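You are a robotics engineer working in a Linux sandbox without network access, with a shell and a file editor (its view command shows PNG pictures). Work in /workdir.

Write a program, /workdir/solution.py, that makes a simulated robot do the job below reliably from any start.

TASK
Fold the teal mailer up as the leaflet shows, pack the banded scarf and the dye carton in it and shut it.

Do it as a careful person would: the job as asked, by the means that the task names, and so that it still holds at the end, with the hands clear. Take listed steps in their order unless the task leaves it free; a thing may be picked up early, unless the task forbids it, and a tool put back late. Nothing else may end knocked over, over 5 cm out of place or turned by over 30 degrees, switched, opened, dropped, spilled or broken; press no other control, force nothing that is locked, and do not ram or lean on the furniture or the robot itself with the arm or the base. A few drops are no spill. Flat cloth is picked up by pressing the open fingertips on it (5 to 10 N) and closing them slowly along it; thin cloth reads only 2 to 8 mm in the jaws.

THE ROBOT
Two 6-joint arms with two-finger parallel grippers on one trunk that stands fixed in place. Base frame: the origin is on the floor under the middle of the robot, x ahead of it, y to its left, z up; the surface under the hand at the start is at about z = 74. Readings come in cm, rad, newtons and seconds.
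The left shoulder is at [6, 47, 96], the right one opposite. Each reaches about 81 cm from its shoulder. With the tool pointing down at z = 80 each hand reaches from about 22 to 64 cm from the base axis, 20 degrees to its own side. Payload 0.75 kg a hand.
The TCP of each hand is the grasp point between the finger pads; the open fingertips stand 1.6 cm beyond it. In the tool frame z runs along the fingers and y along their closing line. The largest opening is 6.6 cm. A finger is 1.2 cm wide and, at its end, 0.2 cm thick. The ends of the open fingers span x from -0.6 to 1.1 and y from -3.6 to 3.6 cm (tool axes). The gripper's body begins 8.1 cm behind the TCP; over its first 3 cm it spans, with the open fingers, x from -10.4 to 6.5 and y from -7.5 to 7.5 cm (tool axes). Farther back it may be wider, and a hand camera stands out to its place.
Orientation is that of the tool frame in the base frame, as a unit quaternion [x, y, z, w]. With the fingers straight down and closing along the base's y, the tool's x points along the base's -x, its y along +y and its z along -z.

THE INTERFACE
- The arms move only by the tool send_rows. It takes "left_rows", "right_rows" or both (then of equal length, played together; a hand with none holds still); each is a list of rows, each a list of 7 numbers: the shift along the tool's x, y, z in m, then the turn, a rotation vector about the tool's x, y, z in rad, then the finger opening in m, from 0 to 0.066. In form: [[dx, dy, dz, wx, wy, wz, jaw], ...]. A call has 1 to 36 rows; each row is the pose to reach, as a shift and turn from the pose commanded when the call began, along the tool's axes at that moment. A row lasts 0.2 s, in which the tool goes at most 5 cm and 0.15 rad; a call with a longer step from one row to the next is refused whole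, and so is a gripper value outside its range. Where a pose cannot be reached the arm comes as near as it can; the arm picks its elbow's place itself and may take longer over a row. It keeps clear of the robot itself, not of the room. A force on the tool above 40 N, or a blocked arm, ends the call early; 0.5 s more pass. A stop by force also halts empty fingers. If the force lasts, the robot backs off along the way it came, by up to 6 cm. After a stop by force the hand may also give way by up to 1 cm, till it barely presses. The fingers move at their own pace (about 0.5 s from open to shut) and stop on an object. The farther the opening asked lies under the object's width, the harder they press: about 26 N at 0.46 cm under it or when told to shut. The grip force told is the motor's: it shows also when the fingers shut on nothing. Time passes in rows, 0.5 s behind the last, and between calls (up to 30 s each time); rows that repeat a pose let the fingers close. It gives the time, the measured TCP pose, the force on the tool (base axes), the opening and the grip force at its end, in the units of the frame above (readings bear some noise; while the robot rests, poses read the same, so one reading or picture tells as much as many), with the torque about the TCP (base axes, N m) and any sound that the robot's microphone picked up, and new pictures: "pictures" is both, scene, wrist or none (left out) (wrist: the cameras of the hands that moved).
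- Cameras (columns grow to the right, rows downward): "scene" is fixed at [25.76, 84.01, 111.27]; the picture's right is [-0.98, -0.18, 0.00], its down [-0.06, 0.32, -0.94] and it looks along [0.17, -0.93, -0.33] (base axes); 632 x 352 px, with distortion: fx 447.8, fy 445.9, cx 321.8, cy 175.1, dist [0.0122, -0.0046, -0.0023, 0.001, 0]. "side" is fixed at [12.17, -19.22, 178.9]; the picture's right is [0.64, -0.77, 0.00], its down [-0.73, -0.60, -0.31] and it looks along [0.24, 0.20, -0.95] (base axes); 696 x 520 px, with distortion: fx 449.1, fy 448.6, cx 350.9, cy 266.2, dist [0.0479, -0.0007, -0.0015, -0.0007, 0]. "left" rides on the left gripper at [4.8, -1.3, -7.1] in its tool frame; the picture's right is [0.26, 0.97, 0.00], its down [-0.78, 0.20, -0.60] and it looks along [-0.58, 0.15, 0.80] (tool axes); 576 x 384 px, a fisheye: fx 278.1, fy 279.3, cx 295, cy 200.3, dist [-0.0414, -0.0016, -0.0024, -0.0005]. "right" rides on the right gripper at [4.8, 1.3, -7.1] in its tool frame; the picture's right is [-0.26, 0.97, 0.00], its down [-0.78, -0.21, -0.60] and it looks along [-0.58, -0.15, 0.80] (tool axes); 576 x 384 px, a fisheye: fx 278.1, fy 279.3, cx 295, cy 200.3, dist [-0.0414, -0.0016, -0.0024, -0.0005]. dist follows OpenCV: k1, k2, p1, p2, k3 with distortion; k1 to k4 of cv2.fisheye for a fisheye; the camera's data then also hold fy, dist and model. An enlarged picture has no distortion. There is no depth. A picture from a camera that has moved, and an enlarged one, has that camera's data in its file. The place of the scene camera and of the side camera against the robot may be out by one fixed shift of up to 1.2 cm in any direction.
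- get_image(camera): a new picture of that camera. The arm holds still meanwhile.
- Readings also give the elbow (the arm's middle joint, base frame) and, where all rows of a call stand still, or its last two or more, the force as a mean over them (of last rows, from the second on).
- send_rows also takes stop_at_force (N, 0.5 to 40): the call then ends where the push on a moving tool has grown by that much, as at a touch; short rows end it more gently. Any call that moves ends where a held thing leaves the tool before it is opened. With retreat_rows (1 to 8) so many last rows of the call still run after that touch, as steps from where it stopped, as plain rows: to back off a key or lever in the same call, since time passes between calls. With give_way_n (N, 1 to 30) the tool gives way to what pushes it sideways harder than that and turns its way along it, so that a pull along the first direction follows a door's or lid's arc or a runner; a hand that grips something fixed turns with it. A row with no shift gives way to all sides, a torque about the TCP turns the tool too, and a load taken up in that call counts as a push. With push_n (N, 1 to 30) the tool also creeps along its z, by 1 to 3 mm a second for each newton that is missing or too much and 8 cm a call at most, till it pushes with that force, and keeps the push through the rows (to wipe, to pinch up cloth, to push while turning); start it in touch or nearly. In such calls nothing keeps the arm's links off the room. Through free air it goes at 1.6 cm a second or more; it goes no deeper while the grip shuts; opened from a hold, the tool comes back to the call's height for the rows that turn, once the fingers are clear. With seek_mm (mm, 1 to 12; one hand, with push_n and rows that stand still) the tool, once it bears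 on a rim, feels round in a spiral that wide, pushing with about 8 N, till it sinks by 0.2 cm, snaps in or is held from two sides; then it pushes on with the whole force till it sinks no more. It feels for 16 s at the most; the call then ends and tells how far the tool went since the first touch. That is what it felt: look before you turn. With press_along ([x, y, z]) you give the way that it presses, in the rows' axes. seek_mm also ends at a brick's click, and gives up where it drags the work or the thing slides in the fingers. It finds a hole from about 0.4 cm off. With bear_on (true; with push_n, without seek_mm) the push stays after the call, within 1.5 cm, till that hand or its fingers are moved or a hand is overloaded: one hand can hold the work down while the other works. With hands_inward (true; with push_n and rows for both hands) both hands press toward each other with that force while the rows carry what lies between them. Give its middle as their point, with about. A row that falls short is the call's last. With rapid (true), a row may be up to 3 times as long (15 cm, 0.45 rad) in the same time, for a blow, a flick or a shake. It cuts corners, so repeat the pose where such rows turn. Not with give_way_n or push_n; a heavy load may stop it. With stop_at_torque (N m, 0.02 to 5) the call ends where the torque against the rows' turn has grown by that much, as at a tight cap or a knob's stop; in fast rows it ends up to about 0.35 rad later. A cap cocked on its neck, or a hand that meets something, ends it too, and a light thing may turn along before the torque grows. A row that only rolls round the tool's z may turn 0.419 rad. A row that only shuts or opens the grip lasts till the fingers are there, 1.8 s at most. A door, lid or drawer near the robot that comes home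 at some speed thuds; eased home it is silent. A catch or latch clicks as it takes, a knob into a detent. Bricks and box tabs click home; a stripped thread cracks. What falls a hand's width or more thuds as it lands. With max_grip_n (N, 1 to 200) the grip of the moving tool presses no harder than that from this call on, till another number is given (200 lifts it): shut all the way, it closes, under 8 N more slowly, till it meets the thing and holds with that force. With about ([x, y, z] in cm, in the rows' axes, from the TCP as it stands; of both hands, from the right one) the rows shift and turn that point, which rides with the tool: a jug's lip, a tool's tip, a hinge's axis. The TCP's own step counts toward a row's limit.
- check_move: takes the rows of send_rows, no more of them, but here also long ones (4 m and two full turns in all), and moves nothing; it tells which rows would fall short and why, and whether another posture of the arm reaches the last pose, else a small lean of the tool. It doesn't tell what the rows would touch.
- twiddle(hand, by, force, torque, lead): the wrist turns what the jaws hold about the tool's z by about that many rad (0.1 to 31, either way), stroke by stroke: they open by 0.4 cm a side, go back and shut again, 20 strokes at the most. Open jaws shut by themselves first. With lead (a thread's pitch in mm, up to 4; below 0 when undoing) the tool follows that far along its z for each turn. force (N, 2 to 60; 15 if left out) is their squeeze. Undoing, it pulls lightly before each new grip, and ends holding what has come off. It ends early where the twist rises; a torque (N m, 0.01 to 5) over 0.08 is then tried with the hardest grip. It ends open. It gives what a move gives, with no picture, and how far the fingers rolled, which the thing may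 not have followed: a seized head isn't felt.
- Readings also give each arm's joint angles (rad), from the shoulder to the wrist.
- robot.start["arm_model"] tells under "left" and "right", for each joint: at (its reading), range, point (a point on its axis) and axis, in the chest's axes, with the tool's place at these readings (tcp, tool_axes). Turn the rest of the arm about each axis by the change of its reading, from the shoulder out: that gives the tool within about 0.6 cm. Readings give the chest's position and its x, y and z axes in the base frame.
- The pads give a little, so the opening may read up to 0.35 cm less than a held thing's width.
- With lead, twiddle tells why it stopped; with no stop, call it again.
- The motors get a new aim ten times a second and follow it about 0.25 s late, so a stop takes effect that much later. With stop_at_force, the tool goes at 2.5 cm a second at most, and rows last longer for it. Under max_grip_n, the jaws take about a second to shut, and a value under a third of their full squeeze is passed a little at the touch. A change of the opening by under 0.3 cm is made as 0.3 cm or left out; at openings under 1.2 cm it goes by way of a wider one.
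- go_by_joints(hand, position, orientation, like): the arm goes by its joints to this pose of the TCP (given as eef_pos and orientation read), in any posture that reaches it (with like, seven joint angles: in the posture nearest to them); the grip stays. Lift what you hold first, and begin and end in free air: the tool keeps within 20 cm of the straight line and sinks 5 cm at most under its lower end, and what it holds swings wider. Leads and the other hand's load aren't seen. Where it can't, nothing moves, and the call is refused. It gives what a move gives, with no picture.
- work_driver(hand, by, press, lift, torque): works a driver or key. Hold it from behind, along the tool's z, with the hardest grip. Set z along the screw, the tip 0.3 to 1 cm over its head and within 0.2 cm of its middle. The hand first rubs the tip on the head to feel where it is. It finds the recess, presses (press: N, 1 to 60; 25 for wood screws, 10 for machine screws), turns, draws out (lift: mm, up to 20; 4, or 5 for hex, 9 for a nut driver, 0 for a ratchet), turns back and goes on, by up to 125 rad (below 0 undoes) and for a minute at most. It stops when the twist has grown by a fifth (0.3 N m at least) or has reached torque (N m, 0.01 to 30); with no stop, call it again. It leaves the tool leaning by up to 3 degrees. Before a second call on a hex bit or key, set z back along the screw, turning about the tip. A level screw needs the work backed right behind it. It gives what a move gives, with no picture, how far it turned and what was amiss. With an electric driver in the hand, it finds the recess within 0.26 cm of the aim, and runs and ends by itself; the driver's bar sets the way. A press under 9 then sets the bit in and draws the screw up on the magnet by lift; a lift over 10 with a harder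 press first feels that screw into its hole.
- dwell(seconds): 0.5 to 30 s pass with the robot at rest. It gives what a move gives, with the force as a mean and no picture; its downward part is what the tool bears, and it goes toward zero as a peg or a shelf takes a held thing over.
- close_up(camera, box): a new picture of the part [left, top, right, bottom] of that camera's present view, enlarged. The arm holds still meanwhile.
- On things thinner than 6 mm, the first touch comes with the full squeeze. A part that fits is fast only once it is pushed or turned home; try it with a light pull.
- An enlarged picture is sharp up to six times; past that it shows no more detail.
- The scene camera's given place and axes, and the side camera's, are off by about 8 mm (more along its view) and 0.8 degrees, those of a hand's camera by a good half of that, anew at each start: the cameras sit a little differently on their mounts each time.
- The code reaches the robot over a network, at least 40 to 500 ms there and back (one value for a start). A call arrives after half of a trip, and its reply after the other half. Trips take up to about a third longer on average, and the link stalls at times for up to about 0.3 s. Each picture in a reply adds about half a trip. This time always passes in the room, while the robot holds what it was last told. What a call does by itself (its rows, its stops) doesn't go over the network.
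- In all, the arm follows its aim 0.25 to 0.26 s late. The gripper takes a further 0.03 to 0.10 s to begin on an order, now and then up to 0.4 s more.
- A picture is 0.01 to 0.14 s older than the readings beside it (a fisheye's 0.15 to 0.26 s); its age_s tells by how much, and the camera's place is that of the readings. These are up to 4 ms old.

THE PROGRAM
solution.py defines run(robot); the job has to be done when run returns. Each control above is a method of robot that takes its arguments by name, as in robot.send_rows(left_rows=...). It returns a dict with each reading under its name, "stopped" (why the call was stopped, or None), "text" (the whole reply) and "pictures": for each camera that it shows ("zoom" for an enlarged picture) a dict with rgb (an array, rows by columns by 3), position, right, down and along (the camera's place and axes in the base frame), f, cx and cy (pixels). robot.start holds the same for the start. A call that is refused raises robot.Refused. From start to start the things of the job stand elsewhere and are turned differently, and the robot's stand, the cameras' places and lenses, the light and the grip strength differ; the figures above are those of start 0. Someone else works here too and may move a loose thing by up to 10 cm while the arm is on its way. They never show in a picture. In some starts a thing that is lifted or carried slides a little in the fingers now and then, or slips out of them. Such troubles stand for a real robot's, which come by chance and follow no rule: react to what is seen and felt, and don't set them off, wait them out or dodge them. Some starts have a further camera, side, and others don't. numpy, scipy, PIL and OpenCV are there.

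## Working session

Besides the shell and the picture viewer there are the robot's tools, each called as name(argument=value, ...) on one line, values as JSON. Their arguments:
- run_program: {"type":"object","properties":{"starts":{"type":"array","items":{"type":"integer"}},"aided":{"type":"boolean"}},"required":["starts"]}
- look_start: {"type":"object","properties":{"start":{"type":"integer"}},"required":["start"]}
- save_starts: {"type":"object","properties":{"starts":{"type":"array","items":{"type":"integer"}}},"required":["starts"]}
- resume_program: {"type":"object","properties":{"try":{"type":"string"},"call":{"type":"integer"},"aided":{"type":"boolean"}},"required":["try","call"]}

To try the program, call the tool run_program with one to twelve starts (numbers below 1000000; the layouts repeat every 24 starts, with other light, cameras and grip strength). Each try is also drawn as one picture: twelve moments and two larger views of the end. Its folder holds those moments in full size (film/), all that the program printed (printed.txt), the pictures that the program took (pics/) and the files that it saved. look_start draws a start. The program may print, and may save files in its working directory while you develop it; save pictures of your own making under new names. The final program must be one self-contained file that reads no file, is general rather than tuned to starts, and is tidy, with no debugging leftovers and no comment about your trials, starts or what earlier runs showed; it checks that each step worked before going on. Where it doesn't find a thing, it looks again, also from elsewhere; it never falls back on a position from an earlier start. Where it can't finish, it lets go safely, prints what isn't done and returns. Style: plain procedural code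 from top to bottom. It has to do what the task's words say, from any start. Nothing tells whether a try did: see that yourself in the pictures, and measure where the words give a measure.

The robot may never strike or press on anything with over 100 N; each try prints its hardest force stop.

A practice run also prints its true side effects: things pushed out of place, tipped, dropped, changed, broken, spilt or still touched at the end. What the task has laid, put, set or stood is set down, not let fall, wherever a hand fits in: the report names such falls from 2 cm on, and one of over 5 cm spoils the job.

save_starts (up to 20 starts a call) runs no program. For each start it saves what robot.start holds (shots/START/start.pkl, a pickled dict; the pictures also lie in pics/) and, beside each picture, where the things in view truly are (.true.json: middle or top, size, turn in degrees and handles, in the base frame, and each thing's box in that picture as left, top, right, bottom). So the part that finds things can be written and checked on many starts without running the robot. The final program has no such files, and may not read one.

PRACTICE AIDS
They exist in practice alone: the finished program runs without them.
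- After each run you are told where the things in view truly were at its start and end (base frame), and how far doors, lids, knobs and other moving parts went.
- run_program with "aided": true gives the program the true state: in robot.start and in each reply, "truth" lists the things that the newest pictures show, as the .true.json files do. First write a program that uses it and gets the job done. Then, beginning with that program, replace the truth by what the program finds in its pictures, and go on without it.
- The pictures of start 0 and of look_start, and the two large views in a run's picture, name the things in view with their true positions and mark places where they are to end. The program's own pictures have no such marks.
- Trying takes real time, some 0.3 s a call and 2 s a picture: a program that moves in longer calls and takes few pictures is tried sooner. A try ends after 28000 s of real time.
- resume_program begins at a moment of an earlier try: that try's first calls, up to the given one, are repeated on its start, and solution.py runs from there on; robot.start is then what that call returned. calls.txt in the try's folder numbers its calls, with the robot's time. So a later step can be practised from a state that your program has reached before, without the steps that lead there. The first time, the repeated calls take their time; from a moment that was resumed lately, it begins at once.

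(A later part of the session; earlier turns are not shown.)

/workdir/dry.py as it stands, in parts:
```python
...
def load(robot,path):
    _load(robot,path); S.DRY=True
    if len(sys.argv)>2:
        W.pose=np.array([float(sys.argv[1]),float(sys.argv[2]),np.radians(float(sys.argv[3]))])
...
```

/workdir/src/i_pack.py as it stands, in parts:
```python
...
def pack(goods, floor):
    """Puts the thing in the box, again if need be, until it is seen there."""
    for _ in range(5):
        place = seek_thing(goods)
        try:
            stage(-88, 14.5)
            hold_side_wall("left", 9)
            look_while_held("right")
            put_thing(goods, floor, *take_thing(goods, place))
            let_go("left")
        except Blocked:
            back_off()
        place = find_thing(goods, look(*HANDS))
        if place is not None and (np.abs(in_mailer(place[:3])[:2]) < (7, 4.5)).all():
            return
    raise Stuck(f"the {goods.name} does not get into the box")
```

```bash
cd /workdir && cat > sq.py <<'E'
import pickle,numpy as np,sys,glob
np.set_printoptions(precision=1,suppress=True,linewidth=200)
for run in sys.argv[3:]:
    L=pickle.load(open(f'runs/{run}/log.pkl','rb')); print('==',run); n=0; prev=None
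    for e in L:
        w=e['where']; r=e['reply']
        if any(k in w for k in sys.argv[1].split(',')) and prev is not None and 'let_go' not in w:
            c,sn=np.cos(e['pose'][2]),np.sin(e['pose'][2]); R=np.array([[c,-sn,0],[sn,c,0],[0,0,1]])
            h=max(('left','right'),key=lambda h:np.linalg.norm(e['arms'][h]['command'][0]-prev['arms'][h]['command'][0])+abs(e['arms'][h]['jaw']-prev['arms'][h]['jaw']))
            A=e['arms'][h]; t=np.array([0.38,0,1.6]); g=A['goal'][0]+A['goal'][1]@t; nn=A['now'][0]+A['now'][1]@t; n+=1
            if n>int(sys.argv[2]): break
            print(f"{r['clock']:.0f} {w.split()[-1][-9:]} {h[0]} at {(nn-[*e['pose'][:2],74])@R} miss {(nn-g)@R} F {(np.array(r[h+'_force'])@R).round().astype(int)} g {r[h+'_grip_width']}/{r[h+'_finger_force']}")
        prev=e
E
python3 sq.py roll_side,squeeze_side 17 073_start25 073_start35;  python3 sq.py roll_side,squeeze_side 11 073_start26 073_start30; for s in 26 28 30 31 34 35; do echo $s; grep "click\|latch\|fold_sides (" runs/073_start$s/log.txt | cut -c1-100| sed 's/fold_sides\///; s/look_while_held/H/' | tr '\n' ';'; echo; done
```

```text
== 073_start25
711 fly:297 r at [22.  -0.9 10.1] miss [-0.2  0.1  0.4] F [-7  6 -1] g 5.68/0.1
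713 side:1063 r at [22.3 -0.8  2.7] miss [ 0.1  0.2 -0.1] F [-1  1  4] g 5.68/0.2
718 side:1064 r at [12.1 -0.9  6.8] miss [ 0.2  0.1 -0.1] F [12 -7  2] g 5.65/0.1
723 side:1066 r at [ 9.7 -0.9  6.3] miss [-0.1  0.   0.3] F [ 7 -1 21] g 3.01/0.6
725 side:1068 r at [ 8.5 -0.6  6.1] miss [0.1 0.3 0.9] F [17 -9 17] g 1.87/10.7
728 side:1090 r at [ 7.6 -0.5  2.9] miss [-0.   0.3  0.3] F [12 -7  3] g 3.89/0.5
731 side:1092 r at [ 8.9 -0.4  2.2] miss [-0.1  0.4  0.1] F [-16   9  -5] g 0.84/20.7
733 side:1093 r at [ 8.9 -0.4  2.3] miss [-0.1  0.4  0.2] F [-16  10  -6] g 0.84/19.8
735 side:1094 r at [ 8.9 -0.5  2.2] miss [-0.1  0.3  1.3] F [10 -7 24] g 0.84/21.0
737 side:1095 r at [ 9.3 -0.8  1.3] miss [ 0.3  0.  -0.2] F [-7  4 -6] g 2.55/0.5
740 side:1092 r at [ 9.  -0.8  1.3] miss [-0.  -0.  -0.4] F [-18  10  -8] g 0.84/20.1
742 side:1093 r at [ 9.  -0.9  1.2] miss [ 0.  -0.1 -0.5] F [-17   9 -10] g 0.84/20.6
744 side:1094 r at [ 9.  -0.8  1.1] miss [0.  0.  0.2] F [-1 -2 20] g 0.84/20.9
746 side:1095 r at [ 9.4 -0.9  1.4] miss [ 0.4 -0.1 -0.1] F [-9  4 -5] g 2.55/0.7
749 side:1092 r at [ 8.9 -0.6  1.3] miss [-0.1  0.2 -0.2] F [-17   9  -8] g 0.84/18.6
750 side:1093 r at [ 9.  -0.6  1.3] miss [-0.   0.2 -0.2] F [-16   9  -8] g 0.84/19.2
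753 side:1094 r at [ 8.9 -0.7  1.2] miss [-0.1  0.1  0.3] F [-7  2 20] g 0.84/18.9
== 073_start35
671 fly:297 r at [22.3 -0.9  9.6] miss [-0.1  0.1  0.2] F [-9  9 -3] g 5.48/0.1
673 side:1063 r at [22.4 -0.8  2.6] miss [-0.   0.2  0.2] F [-1  2  4] g 5.48/0.0
677 side:1064 r at [11.9 -0.8  7. ] miss [0.  0.2 0.1] F [13 -9  2] g 5.45/0.0
682 side:1066 r at [ 9.5 -0.8  6.1] miss [-0.2  0.1  0. ] F [ 5 -2 18] g 3.1/2.5
685 side:1068 r at [ 8.4 -0.5  6.2] miss [0.  0.4 1. ] F [ 24 -14  17] g 1.89/5.7
687 side:1090 r at [ 7.6 -0.6  2.9] miss [-0.1  0.2  0.4] F [13 -7  4] g 3.81/0.5
690 side:1092 r at [ 8.9 -0.5  2.3] miss [-0.1  0.3  0.2] F [-20  12  -3] g 0.84/17.4
692 side:1093 r at [ 8.9 -0.5  2.4] miss [-0.1  0.3  0.3] F [-18  12  -4] g 0.84/17.3
694 side:1094 r at [ 8.9 -0.5  2.1] miss [-0.1  0.3  1.2] F [ 17 -11  24] g 0.84/17.7
696 side:1095 r at [ 9.6 -0.9  0.9] miss [ 0.6 -0.1 -0.6] F [-9  5 -6] g 2.57/1.0
699 side:1092 r at [ 9.  -0.7  1.3] miss [ 0.   0.1 -0.4] F [-23  14  -6] g 0.84/14.6
700 side:1093 r at [ 9.  -0.8  1.3] miss [-0.  -0.  -0.4] F [-20  11  -8] g 0.84/15.2
702 side:1094 r at [ 9.  -0.8  1.2] miss [-0.   0.   0.3] F [-2  2 22] g 0.84/14.9
704 side:1095 r at [ 9.5 -1.1  0.7] miss [ 0.5 -0.3 -0.8] F [ 1 -1 -7] g 2.46/0.6
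707 side:1092 r at [ 9.  -0.7  1.1] miss [-0.   0.1 -0.4] F [-22  13  -6] g 0.84/14.1
708 side:1093 r at [ 9.  -0.7  1.1] miss [ 0.   0.1 -0.4] F [-20  10  -7] g 0.84/14.7
711 side:1094 r at [ 9.  -0.8  1. ] miss [-0.  -0.   0.1] F [ 1 -2 18] g 0.84/14.2
== 073_start26
604 fly:297 r at [22.3 -1.1 10. ] miss [ 0.  -0.1  0.2] F [-7  8 -2] g 5.52/0.1
606 side:1063 r at [22.3 -0.8  2.8] miss [-0.   0.2  0.1] F [-3  3  4] g 5.52/0.1
611 side:1064 r at [12.  -1.   6.9] miss [ 0.1 -0.   0.1] F [11 -7  1] g 5.5/0.1
615 side:1066 r at [ 9.7 -0.9  6.1] miss [-0.1  0.   0. ] F [ 5 -2 19] g 3.07/1.5
618 side:1068 r at [ 8.5 -0.8  6. ] miss [0.1 0.1 0.8] F [ 20 -13  18] g 1.86/10.2
620 side:1090 r at [ 7.7 -0.6  2.8] miss [0.  0.2 0.3] F [ 9 -4  6] g 3.76/3.2
624 side:1092 r at [ 9.1 -0.5  2.2] miss [0.1 0.3 0.1] F [-14  11  -3] g 0.84/18.8
625 side:1093 r at [ 9.  -0.5  2.2] miss [0.  0.3 0.1] F [-13  11  -4] g 0.84/19.2
628 side:1094 r at [ 9.1 -0.6  0.8] miss [ 0.1  0.2 -0.1] F [-4  3 14] g 0.89/11.0
629 side:1095 r at [ 9.3 -1.1  1.4] miss [ 0.3 -0.3 -0.1] F [-6  4 -7] g 2.48/0.1
630 side:1098 r at [ 9.  -0.8  8.4] miss [ 0.  -0.  -0.1] F [ 0 -2 -6] g 2.48/0.1
== 073_start30
677 fly:297 r at [22.3 -1.   9.6] miss [-0.1 -0.  -0. ] F [-7  7 -2] g 5.52/0.1
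679 side:1063 r at [22.2 -0.7  3.6] miss [-0.2  0.3  1. ] F [ 5 -3 22] g 5.52/0.5
683 side:1064 r at [12.  -0.9  6.5] miss [ 0.2  0.1 -0.3] F [11 -8  2] g 5.48/0.0
688 side:1066 r at [ 9.7 -0.7  6.1] miss [-0.   0.2  0.1] F [14 -8 22] g 2.96/0.4
691 side:1068 r at [ 8.5 -0.8  5.4] miss [0.1 0.1 0.2] F [ 19 -11  16] g 1.84/9.1
694 side:1090 r at [ 7.7 -0.7  2.5] miss [ 0.   0.1 -0.1] F [12 -7  5] g 3.52/1.2
697 side:1092 r at [ 9.  -0.6  2. ] miss [-0.   0.2 -0.1] F [-16  10  -6] g 0.84/22.2
698 side:1093 r at [ 9.  -0.6  2. ] miss [-0.   0.2 -0.1] F [-14   8  -7] g 0.84/22.1
701 side:1094 r at [ 8.9 -0.6  1.9] miss [-0.1  0.2  1. ] F [ 2 -3 30] g 0.84/22.2
702 side:1095 r at [ 9.4 -0.9  1.1] miss [ 0.4 -0.1 -0.4] F [-6  4 -5] g 2.56/0.0
704 side:1098 r at [ 8.9 -0.9  8.2] miss [-0.1 -0.1 -0.3] F [ 2 -1 -7] g 2.56/0.1
26
[587] fold_sides (37.1,6.3,-89) front=86 ro=34 rt=4 ri=19;[601] latch_side/H (37.4,6.2,-89) front=90;[628]   TEXT latch_side/squeeze_side heard: click, click;[646] fold_sides (37.4,6.1,-89) back=90 ro=90 rt=90 ri=90 rfe=90 rbe=90;[735] fold_sides (37.0,6.3,-80) lo=36 lt=5 li=20;[750] latch_side/H (37.1,6.3,-80) ;[776]   TEXT latch_side/squeeze_side heard: click, click;[796] fold_sides (37.3,6.6,-80) lo=90 lt=90 li=90 lfe=90 lbe=90;
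28
[658] fold_sides (36.8,20.7,-87) ro=33 rt=6 ri=21;[701] latch_side/H (37.4,10.3,-89) ;[728]   TEXT latch_side/squeeze_side heard: click, click;[747] fold_sides (37.5,10.1,-88) back=90 ro=90 rt=90 ri=90 rfe=90 rbe=90;[834] fold_sides (36.9,8.1,-79) lo=36 lt=6 li=20;[849] latch_side/H (36.9,8.1,-79) ;[875]   TEXT latch_side/squeeze_side heard: click, click;[895] fold_sides (36.9,8.0,-79) lo=90 lt=90 li=90 lfe=90 lbe=90;
30
[630] fold_sides (38.1,11.5,-92) ro=32 rt=7 ri=20;[673] latch_side/H (36.5,5.9,-90) front=91;[701]   TEXT latch_side/squeeze_side heard: click, click;[720] fold_sides (36.5,5.8,-89) back=90 ro=90 rt=90 ri=90 rfe=90 rbe=90;[814] fold_sides (36.8,6.2,-80) lo=31 lt=8 li=22;[829] latch_side/H (36.9,6.2,-80) ;[848]   TEXT latch_side/roll_side stopped in row 9 (left hand): the held thing left the t;[858]   TEXT latch_side/squeeze_side heard: click, click;[880] fold_sides (36.9,6.3,-80) lo=90 lt=90 li=90 lfe=90 lbe=90;
31
[647] fold_sides (37.6,9.0,-88) ro=33 rt=8 ri=21;[692] latch_side/H (36.8,7.3,-90) front=91;[722]   TEXT latch_side/squeeze_side heard: click, click;[742] fold_sides (36.8,7.0,-89) back=90 ro=90 rt=90 ri=90 rbe=90;[838] fold_sides (36.4,6.0,-79) lo=33 lt=6 li=20;[855] latch_side/H (36.6,6.0,-79) ;[884]   TEXT latch_side/squeeze_side heard: click, click;[906] fold_sides (36.6,6.1,-78) lo=90 lt=90 li=90 lfe=90 lbe=90;
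34
[611] fold_sides (36.9,13.1,-87) front=88 ro=31 rt=5 ri=23;[655] latch_side/H (36.8,6.0,-90) front=91;[673]   TEXT latch_side/roll_side stopped in row 9 (right hand): the held thing left the ;[684]   TEXT latch_side/squeeze_side heard: click, click;[705] fold_sides (36.8,5.9,-89) back=90 ro=90 rt=90 ri=90 rfe=90 rbe=90;[798] fold_sides (36.6,6.1,-80) lo=0 lt=0 li=-2;[861] fold_sides (36.7,6.3,-80) lo=0 lt=1 li=-2;[924] fold_sides (36.9,6.4,-80) lo=0 lt=2 li=-2;[988] fold_sides (37.0,6.5,-80) lo=33 lt=7 li=20;[1004] latch_side/H (37.1,6.7,-80) ;[1031]   TEXT latch_side/squeeze_side heard: click, click;[1052] fold_sides (37.1,6.7,-80) lo=90 lt=90 li=90 lfe=90 lbe=90;
35
[623] fold_sides (37.1,20.3,-87) ro=29 rt=7 ri=25;[667] latch_side/H (37.5,11.4,-89) ;[738] fold_sides (37.2,11.0,-89) ro=54 rt=49 ri=58 rbe=85;[753] latch_side/H (37.7,11.1,-89) ;[772]   TEXT latch_side/squeeze_side stopped in row 4 (right hand): the force on the tool;[772] BLOCKED stopped in row 4 (right hand): the force on the tool passed its limit at 40 N (the rea;[790] fold_sides (37.8,11.1,-87) ro=54 rt=69 ri=11 rbe=98;[805] latch_side/H (38.3,11.4,-87) ;[818]   TEXT latch_side/squeeze_side stopped in row 3 (right hand): the force on the tool;[818] BLOCKED stopped in row 3 (right hand): the force on the tool passed its limit at 40 N (the rea;[836] fold_sides (38.5,11.2,-86) ro=51 rt=68 ri=11;[877] latch_side/H (37.6,9.6,-89) ;[889]   TEXT latch_side/squeeze_side stopped in row 14 (right hand): the force on the too;[889] BLOCKED stopped in row 14 (right hand): the force on the tool passed its limit at 40 N (the re;[907] fold_sides (37.6,9.3,-87) ro=53 rt=66 ri=10;
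```

```bash
cd /workdir; ls; wc -l src/*.py; cat build.sh; cat exp/e51.py; cat ed.py
```

```text
an1.py
an10.py
an11.py
an12.py
an13.py
an2.py
an3.py
an4.py
an5.py
an6.py
an7.py
an8.py
an9.py
build.sh
cal20.pkl
chk.py
d1.py
d2.py
dry.py
ed.py
exp
feas.py
fing.py
fmap.py
g1.py
geo0.py
kin.py
last.sh
lay.py
ld.py
lg.py
lib0.py
map0.py
model.py
mos.py
o1.txt
o2.txt
outl.py
p1.py
p2.py
p3.py
p4.py
p5.py
pics
plan.py
poses.pkl
q6.py
rect0.py
rm.py
runs
shots
smoke.py
solution.py
sq.py
src
src_v1
src_v2
src_v3
src_v4
src_v5
st0.py
start0
summ.py
t1.py
t2.py
t3.py
t4.py
t5.py
t6.py
t7.py
t8.py
tf.py
tk.py
truth0.pkl
   82 src/a_head.py
  217 src/b_arm.py
  115 src/c_model.py
  165 src/d_cal.py
  159 src/e_track.py
  450 src/f_fold.py
  149 src/g_stage.py
   62 src/h_find.py
  105 src/i_pack.py
   85 src/w_run.py
   81 src/x_dev.py
 1670 total
#!/bin/bash
# usage: build.sh exp.py
cd /workdir; cat src/[a-w]_*.py src/x_dev.py $1 > solution.py; python3 -c "import ast;ast.parse(open('solution.py').read())"
def run(robot): guarded(robot,None,raise_walls,fold_ears,fold_sides,pack_goods,shut_box)
def sub(f,a,b,n=1):
    f=f if '/' in f or f.endswith('.py') else [g for g in __import__('glob').glob('src/'+f+'_*.py')][0]
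    s=open(f).read(); assert s.count(a)>=1,(f,a); open(f,'w').write(s.replace(a,b) if n==0 else s.replace(a,b,n))
```

```bash
cd /workdir; cat src/a_head.py src/b_arm.py
```

```text
"""Folds a roll-end tuck-top mailer, packs a scarf and a dye carton in it and shuts it. Lengths are in cm."""
import re
from collections import namedtuple
from contextlib import suppress
from types import SimpleNamespace

import cv2
import numpy as np
from scipy.ndimage import map_coordinates
from scipy.optimize import least_squares, lsq_linear, minimize
from scipy.spatial.transform import Rotation

HANDS = ("left", "right")
SIDE = {"left": -1, "right": 1}
OTHER = {"left": "right", "right": "left"}
TABLE = 74.0
UP = np.array([0.0, 0.0, 1.0])
OPEN = 6.6
SETTING = 10.0      # seconds for which a fold is held, so that the crease sets
UPRIGHT = 85.0      # degrees from which a wall counts as upright

# What the program knows: the arms, the mailer's pose (x, y, yaw) and crease angles, and the free room on the table.
W = SimpleNamespace(robot=None, reply=None, arm={}, pose=None, angle={}, busy=[], clicks=0, room=None)


# ---------------------------------------------------------------- geometry

def unit(v):
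    v = np.asarray(v, float)
    return v / np.linalg.norm(v)


def turn(v):
    """Rotation matrix of a rotation vector."""
    a = np.sqrt(v[0] * v[0] + v[1] * v[1] + v[2] * v[2])
    if a < 1e-12:
        return np.eye(3)
    k = np.array([[0, -v[2], v[1]], [v[2], 0, -v[0]], [-v[1], v[0], 0]]) / a
    return np.eye(3) + np.sin(a) * k + (1 - np.cos(a)) * k @ k


def turn_of(matrix):
    return Rotation.from_matrix(matrix).as_rotvec()


def about(axis, degrees):
    return turn(unit(axis) * np.radians(degrees))


def project(cam, points):
    d = (np.asarray(points) - cam["position"]) @ cam["R"]
    x, y, z = d[..., 0], d[..., 1], d[..., 2]
    k = cam.get("dist", np.zeros(5))
    if cam.get("model") == "fisheye":
        r = np.hypot(x, y) + 1e-9
        t = np.arctan2(r, z)
        t2 = np.minimum(t, 1.6) ** 2
        s = t * (1 + t2 * (k[0] + t2 * (k[1] + t2 * (k[2] + t2 * k[3])))) / r
        u, v = x * s, y * s
    else:
        z = np.maximum(z, 1e-3)
        x, y = x / z, y / z
        r2 = np.minimum(x * x + y * y, 2)
        s = 1 + r2 * (k[0] + r2 * (k[1] + r2 * k[4]))
        u = x * s + 2 * k[2] * x * y + k[3] * (r2 + 2 * x * x)
        v = y * s + k[2] * (r2 + 2 * y * y) + 2 * k[3] * x * y
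    return np.stack([cam["cx"] + cam["f"] * u, cam["cy"] + cam.get("fy", cam["f"]) * v], -1)


def camera_of(picture):
    u, _, vt = np.linalg.svd(np.array([picture["right"], picture["down"], picture["along"]], float).T)
    return dict(picture, R=u @ vt, position=np.array(picture["position"], float))


def nudged(cam, d):
    return dict(cam, position=cam["position"] + d[:3], R=turn(d[3:]) @ cam["R"])


def sample(image, uv):
    return map_coordinates(image, [uv[..., 1], uv[..., 0]], order=1, mode="nearest")


# ---------------------------------------------------------------- the arms

JOINTS = [0, 1, 3, 4, 5, 6]
STIFFNESS = np.array([120.0, 115.0, 170.0, 30.0, 60.0, 8.0])
LIMITS = np.radians([[-170, -100, 16, -150, 12, -171], [170, 67, 172, 150, 122, 130]])
LEAD = np.array([[-3, -45, -12, -1, -4, -4], [3, -5, 3, 5, 4, 4]]) / 1000

Pose = namedtuple("Pose", "p rot jaw force finger", defaults=(np.zeros(3), 0))


class Stuck(Exception):
    """The job cannot go on."""


class Blocked(Exception):
    """A move was cut short."""


def make_arm(start, hand):
    model = start["arm_model"][hand]
    chest = np.array(start["chest position"], float).round(1)
    axes = np.array(model["axis"])[JOINTS]
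    pose = np.array(start[hand + "_eef_pos"]), Rotation.from_quat(start[hand + "_orientation"]).as_matrix()
    return SimpleNamespace(
        q0=np.array(model["at"])[JOINTS], point=np.array(model["point"])[JOINTS] + chest,
        axis=axes / np.linalg.norm(axes, axis=1)[:, None],
        tcp=np.array(model["tcp"]) + chest, tool=Rotation.from_matrix(np.array(model["tool_axes"]).T).as_matrix(),
        q=np.array(start[hand + "_joint angles"])[JOINTS], offset=np.zeros(6), lead=LEAD.copy(), way=np.full(6, 0.5),
        force=np.zeros(3), lost=True, jaw=start[hand + "_grip_width"], mount=None, goal=pose, command=pose)


def forward(arm, q):
    """TCP position, tool axes, Jacobian and joint places at the joint angles q."""
    rot, shift, axes, points = np.eye(3), np.zeros(3), [], []
    for i in range(6):
        axes.append(rot @ arm.axis[i])
        points.append(rot @ arm.point[i] + shift)
        step = turn(arm.axis[i] * (q[i] - arm.q0[i]))
        shift = shift + rot @ (arm.point[i] - step @ arm.point[i])
        rot = rot @ step
    p, axes, points = rot @ arm.tcp + shift, np.array(axes), np.array(points)
    return p, rot @ arm.tool, np.vstack([np.cross(axes, p - points).T, axes.T]), points


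def fingertip(jaw, finger):
    """A fingertip in the tool frame. Finger 0 is the middle of both."""
    return np.array([0.38, finger * (jaw / 2 + 0.1), 1.6])


def inverse(arm, p, rot, q, tip=np.zeros(3)):
    """Joint angles that put the tip in its place; at a joint's limit the tool's turn gives way. Also both misses."""
    q, weight = np.clip(q, *LIMITS), np.array([3.0, 3.0, 1.0])[:, None] * rot.T
    for k in range(80):
        p1, r1, jac, _ = forward(arm, q)
        miss = np.r_[p - p1 + (rot - r1) @ tip, weight @ turn_of(rot @ r1.T)]
        jac = np.vstack([jac[:3] + np.cross(jac[3:].T, r1 @ tip).T, weight @ jac[3:]])
        damping = 0.1 + 0.15 * max(0, k - 10)
        d = np.linalg.solve(jac.T @ jac + damping ** 2 * np.eye(6), jac.T @ miss)
        if (q + d < LIMITS[0]).any() or (q + d > LIMITS[1]).any():
            d = lsq_linear(np.vstack([jac, damping * np.eye(6)]), np.r_[miss, np.zeros(6)], tuple(LIMITS - q), "bvls").x
        if np.abs(d).max() < 5e-5:
            break
        q = q + d * min(1, 0.25 / np.abs(d).max())
    return q, np.linalg.norm(miss[:3]), np.degrees(np.linalg.norm(turn_of(rot @ r1.T)))


def tool_pose(hand):
    arm = W.arm[hand]
    return forward(arm, arm.q + arm.offset)[:2]


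def take_readings(reply):
    W.reply = reply
    W.clicks += sum(line.count("click") for line in reply["text"].split("\n") if line.startswith("heard"))
    for hand, arm in W.arm.items():
        arm.q = np.array(reply[hand + "_joint angles"])[JOINTS]


def densify(arm, path, speed, spin):
    """Poses one row apart, from the arm's last goal through the path. The working fingertip goes straight."""
    rows, last = [], Pose(*arm.goal, arm.jaw, arm.force)
    for pose in path:
        start, end = (k.p + k.rot @ fingertip(k.jaw, pose.finger) for k in (last, pose))
        w, extra = turn_of(pose.rot @ last.rot.T), pose.force - last.force
        n = int(np.ceil(max(1, np.linalg.norm([pose.p - last.p, end - start, extra / 4], axis=1).max() / speed,
                            np.linalg.norm(w) / spin)))
        for t in np.arange(1, n + 1) / n:
            rot, jaw = turn(w * t) @ last.rot, last.jaw + (pose.jaw - last.jaw) * t
            rows.append(Pose(start + (end - start) * t - rot @ fingertip(jaw, pose.finger), rot, jaw,
                             last.force + extra * t, pose.finger))
        last = pose
    return rows


def joint_loads(jac):
    """How hard the arm's weight bears on each joint, against a middling reach."""
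    return np.array([1, (25 + abs(jac[2, 1])) / 75, (15 + abs(jac[2, 2])) / 45, 1, 1, 1])


def motor_aim(arm, q, way, force):
    """The pose to command so that the soft joints, which trail by sag and friction, stand at q and exert the force."""
    jac = forward(arm, q)[2]
    lead = (arm.lead[0] * (1 - way) + arm.lead[1] * way) * joint_loads(jac)
    return forward(arm, q - arm.offset + lead + jac[:3].T @ force / 100 / STIFFNESS)[:2]


def motor_rows(arm, rows):
    """For each pose: what to command, the jaw, and the goal, force, joints and joint ways that this stands for."""
    last, way, out = inverse(arm, *arm.goal, arm.q + arm.offset)[0], arm.way, []
    for p, rot, jaw, force, finger in rows:
        q, miss, twist = inverse(arm, p, rot, last, fingertip(jaw, finger))
        if miss > 0.3 or twist > 45:
            raise Stuck("a pose is out of the arm's reach")
        last, way = q, np.clip(way + (q - last) / 0.004, 0, 1)
        out.append((motor_aim(arm, q, way, force), jaw, forward(arm, q)[:2], force, q, way))
    return out


def next_call(plans, first, count):
    """The rows of one call, from step first of the plans on, and the step that each row belongs to."""
    call, steps = {hand + "_rows": [] for hand in plans}, []
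    origin = {hand: W.arm[hand].command for hand in plans}
    for k in range(first, count):
        moves = {}
        for hand, rows in plans.items():
            (p0, r0), step = W.arm[hand].command, rows[min(k, len(rows) - 1)]
            moves[hand] = p0, r0, step[0][0] - p0, turn_of(step[0][1] @ r0.T), step
        parts = int(max(max(np.linalg.norm(d) / 4.9, np.linalg.norm(w) / 0.147) for _, _, d, w, _ in moves.values())) + 1
        if len(steps) + parts > 36:
            break
        steps += [k] * parts
        for hand, (p0, r0, d, w, step) in moves.items():
            arm, (p, rot) = W.arm[hand], origin[hand]
            arm.command, arm.jaw, arm.goal, arm.force, _, arm.way = step
            call[hand + "_rows"] += [[*(rot.T @ (p0 + d * t - p) / 100).tolist(), *turn_of(rot.T @ turn(w * t) @ r0).tolist(),
                                      float(arm.jaw) / 100] for t in np.arange(1, parts + 1) / parts]
    return call, steps


def play(paths, speed=3.0, spin=0.11, hold=0, free=False, carrying=False, **options):
    """Moves the hands along paths of true poses. In free air the miss at the end refines the motor model."""
    plans = {hand: motor_rows(W.arm[hand], densify(W.arm[hand], path, speed, spin)) for hand, path in paths.items()}
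    count, first, W.busy = max(len(rows) for rows in plans.values()) + hold, 0, list(paths)
    while first < count:
        call, steps = next_call(plans, first, count)
        take_readings(W.robot.send_rows(**call, **options))
        first, stop = steps[-1] + 1, W.reply["stopped"]
        if not stop:
            continue
        for arm in W.arm.values():
            arm.command, arm.lost = motor_aim(arm, arm.q + arm.offset, np.full(6, 0.5), np.zeros(3)), True
        if carrying and "right hand" in stop or "left the tool" not in stop:
            for hand, arm in W.arm.items():
                arm.goal, arm.force, arm.way = tool_pose(hand), np.zeros(3), np.full(6, 0.5)
            raise Blocked(stop)
        first = steps[min(int(re.search(r"row (\d+)", stop)[1]), len(steps)) - 1]
        for hand, arm in W.arm.items():
            plans.setdefault(hand, motor_rows(arm, [Pose(*arm.goal, arm.jaw, arm.force)]))
    for hand in paths if free else ():
        arm, rows = W.arm[hand], plans[hand]
        q = rows[-1][4]
        if np.linalg.norm(tool_pose(hand)[0] - arm.goal[0]) > 1.5:
            arm.lost = True
        if not arm.lost:
            miss = np.clip(q - arm.q - arm.offset, -0.015, 0.015) / joint_loads(forward(arm, q)[2])
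            moved = np.abs(q - rows[max(0, len(rows) - 4)][4]) > 0.004
            arm.lead = np.clip(arm.lead + 0.4 * miss * moved * [arm.way == 0, arm.way == 1], LEAD - 0.02, LEAD + 0.02)


def anchor(hand):
    """After a stop the robot's aim is only roughly known. This sets it outright; the hand must be in free air."""
    arm = W.arm[hand]
    take_readings(W.robot.go_by_joints(hand=hand, position=arm.command[0].tolist(), like=W.reply[hand + "_joint angles"],
                                       orientation=Rotation.from_matrix(arm.command[1]).as_quat().tolist()))
    arm.lost = False


def posture(arm, pose):
    """Joint angles for a pose, with the elbow up and the wrist bent downward, and the misses of place and turn."""
    found = []
    for twist, roll in ((0, 0), (0, -2), (1.2, -2), (-1.2, 1), (1.2, 1), (-1.2, -1)):
        found.append(inverse(arm, pose.p, pose.rot, [arm.q[0], 0.2, 1.6, twist, 1.0, roll], fingertip(pose.jaw, pose.finger)))
        if found[-1][1] < 0.05 and found[-1][2] < 0.5:
            break
    return found[np.argmin([30 * miss + twist + 2 * k for k, (_, miss, twist) in enumerate(found)])]


def flight(hand, *poses):
    """A path through the poses on which the fingertips go straight and the wrist's joints turn evenly."""
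    arm, path = W.arm[hand], []
    p0, jaw0 = arm.goal[0], arm.jaw
    q = q0 = inverse(arm, *arm.goal, arm.q + arm.offset)[0]
    for pose in poses:
        q1, miss, twist = posture(arm, pose)
        if miss > 0.3 or twist > 45:
            raise Stuck("a pose is out of the arm's reach")
        p1, r1 = forward(arm, q1)[:2]
        steps = int(np.abs(q1 - q0)[3:].max() / 0.3) + 1
        for t in np.arange(1, steps) / steps:
            q = np.r_[q[:3], (q0 + (q1 - q0) * t)[3:]]
            for _ in range(8):
                p, rot, jac, _ = forward(arm, q)
                q[:3] += np.linalg.solve(jac[:3, :3].T @ jac[:3, :3] + 30 * np.eye(3), jac[:3, :3].T @ (p0 + (p1 - p0) * t - p))
            path.append(Pose(*forward(arm, q)[:2], jaw0 + (pose.jaw - jaw0) * t))
        path.append(Pose(p1, r1, pose.jaw))
        p0, q0, q, jaw0 = p1, q1, q1, pose.jaw
    return path


def fly(**poses):
    """Moves hands through free air, each through its list of poses."""
    for hand in poses:
        if W.arm[hand].lost and tool_pose(hand)[0][2] > TABLE + 9:
            anchor(hand)
    play({hand: flight(hand, *stops) for hand, stops in poses.items()}, speed=4.0, spin=0.13, free=True)
```

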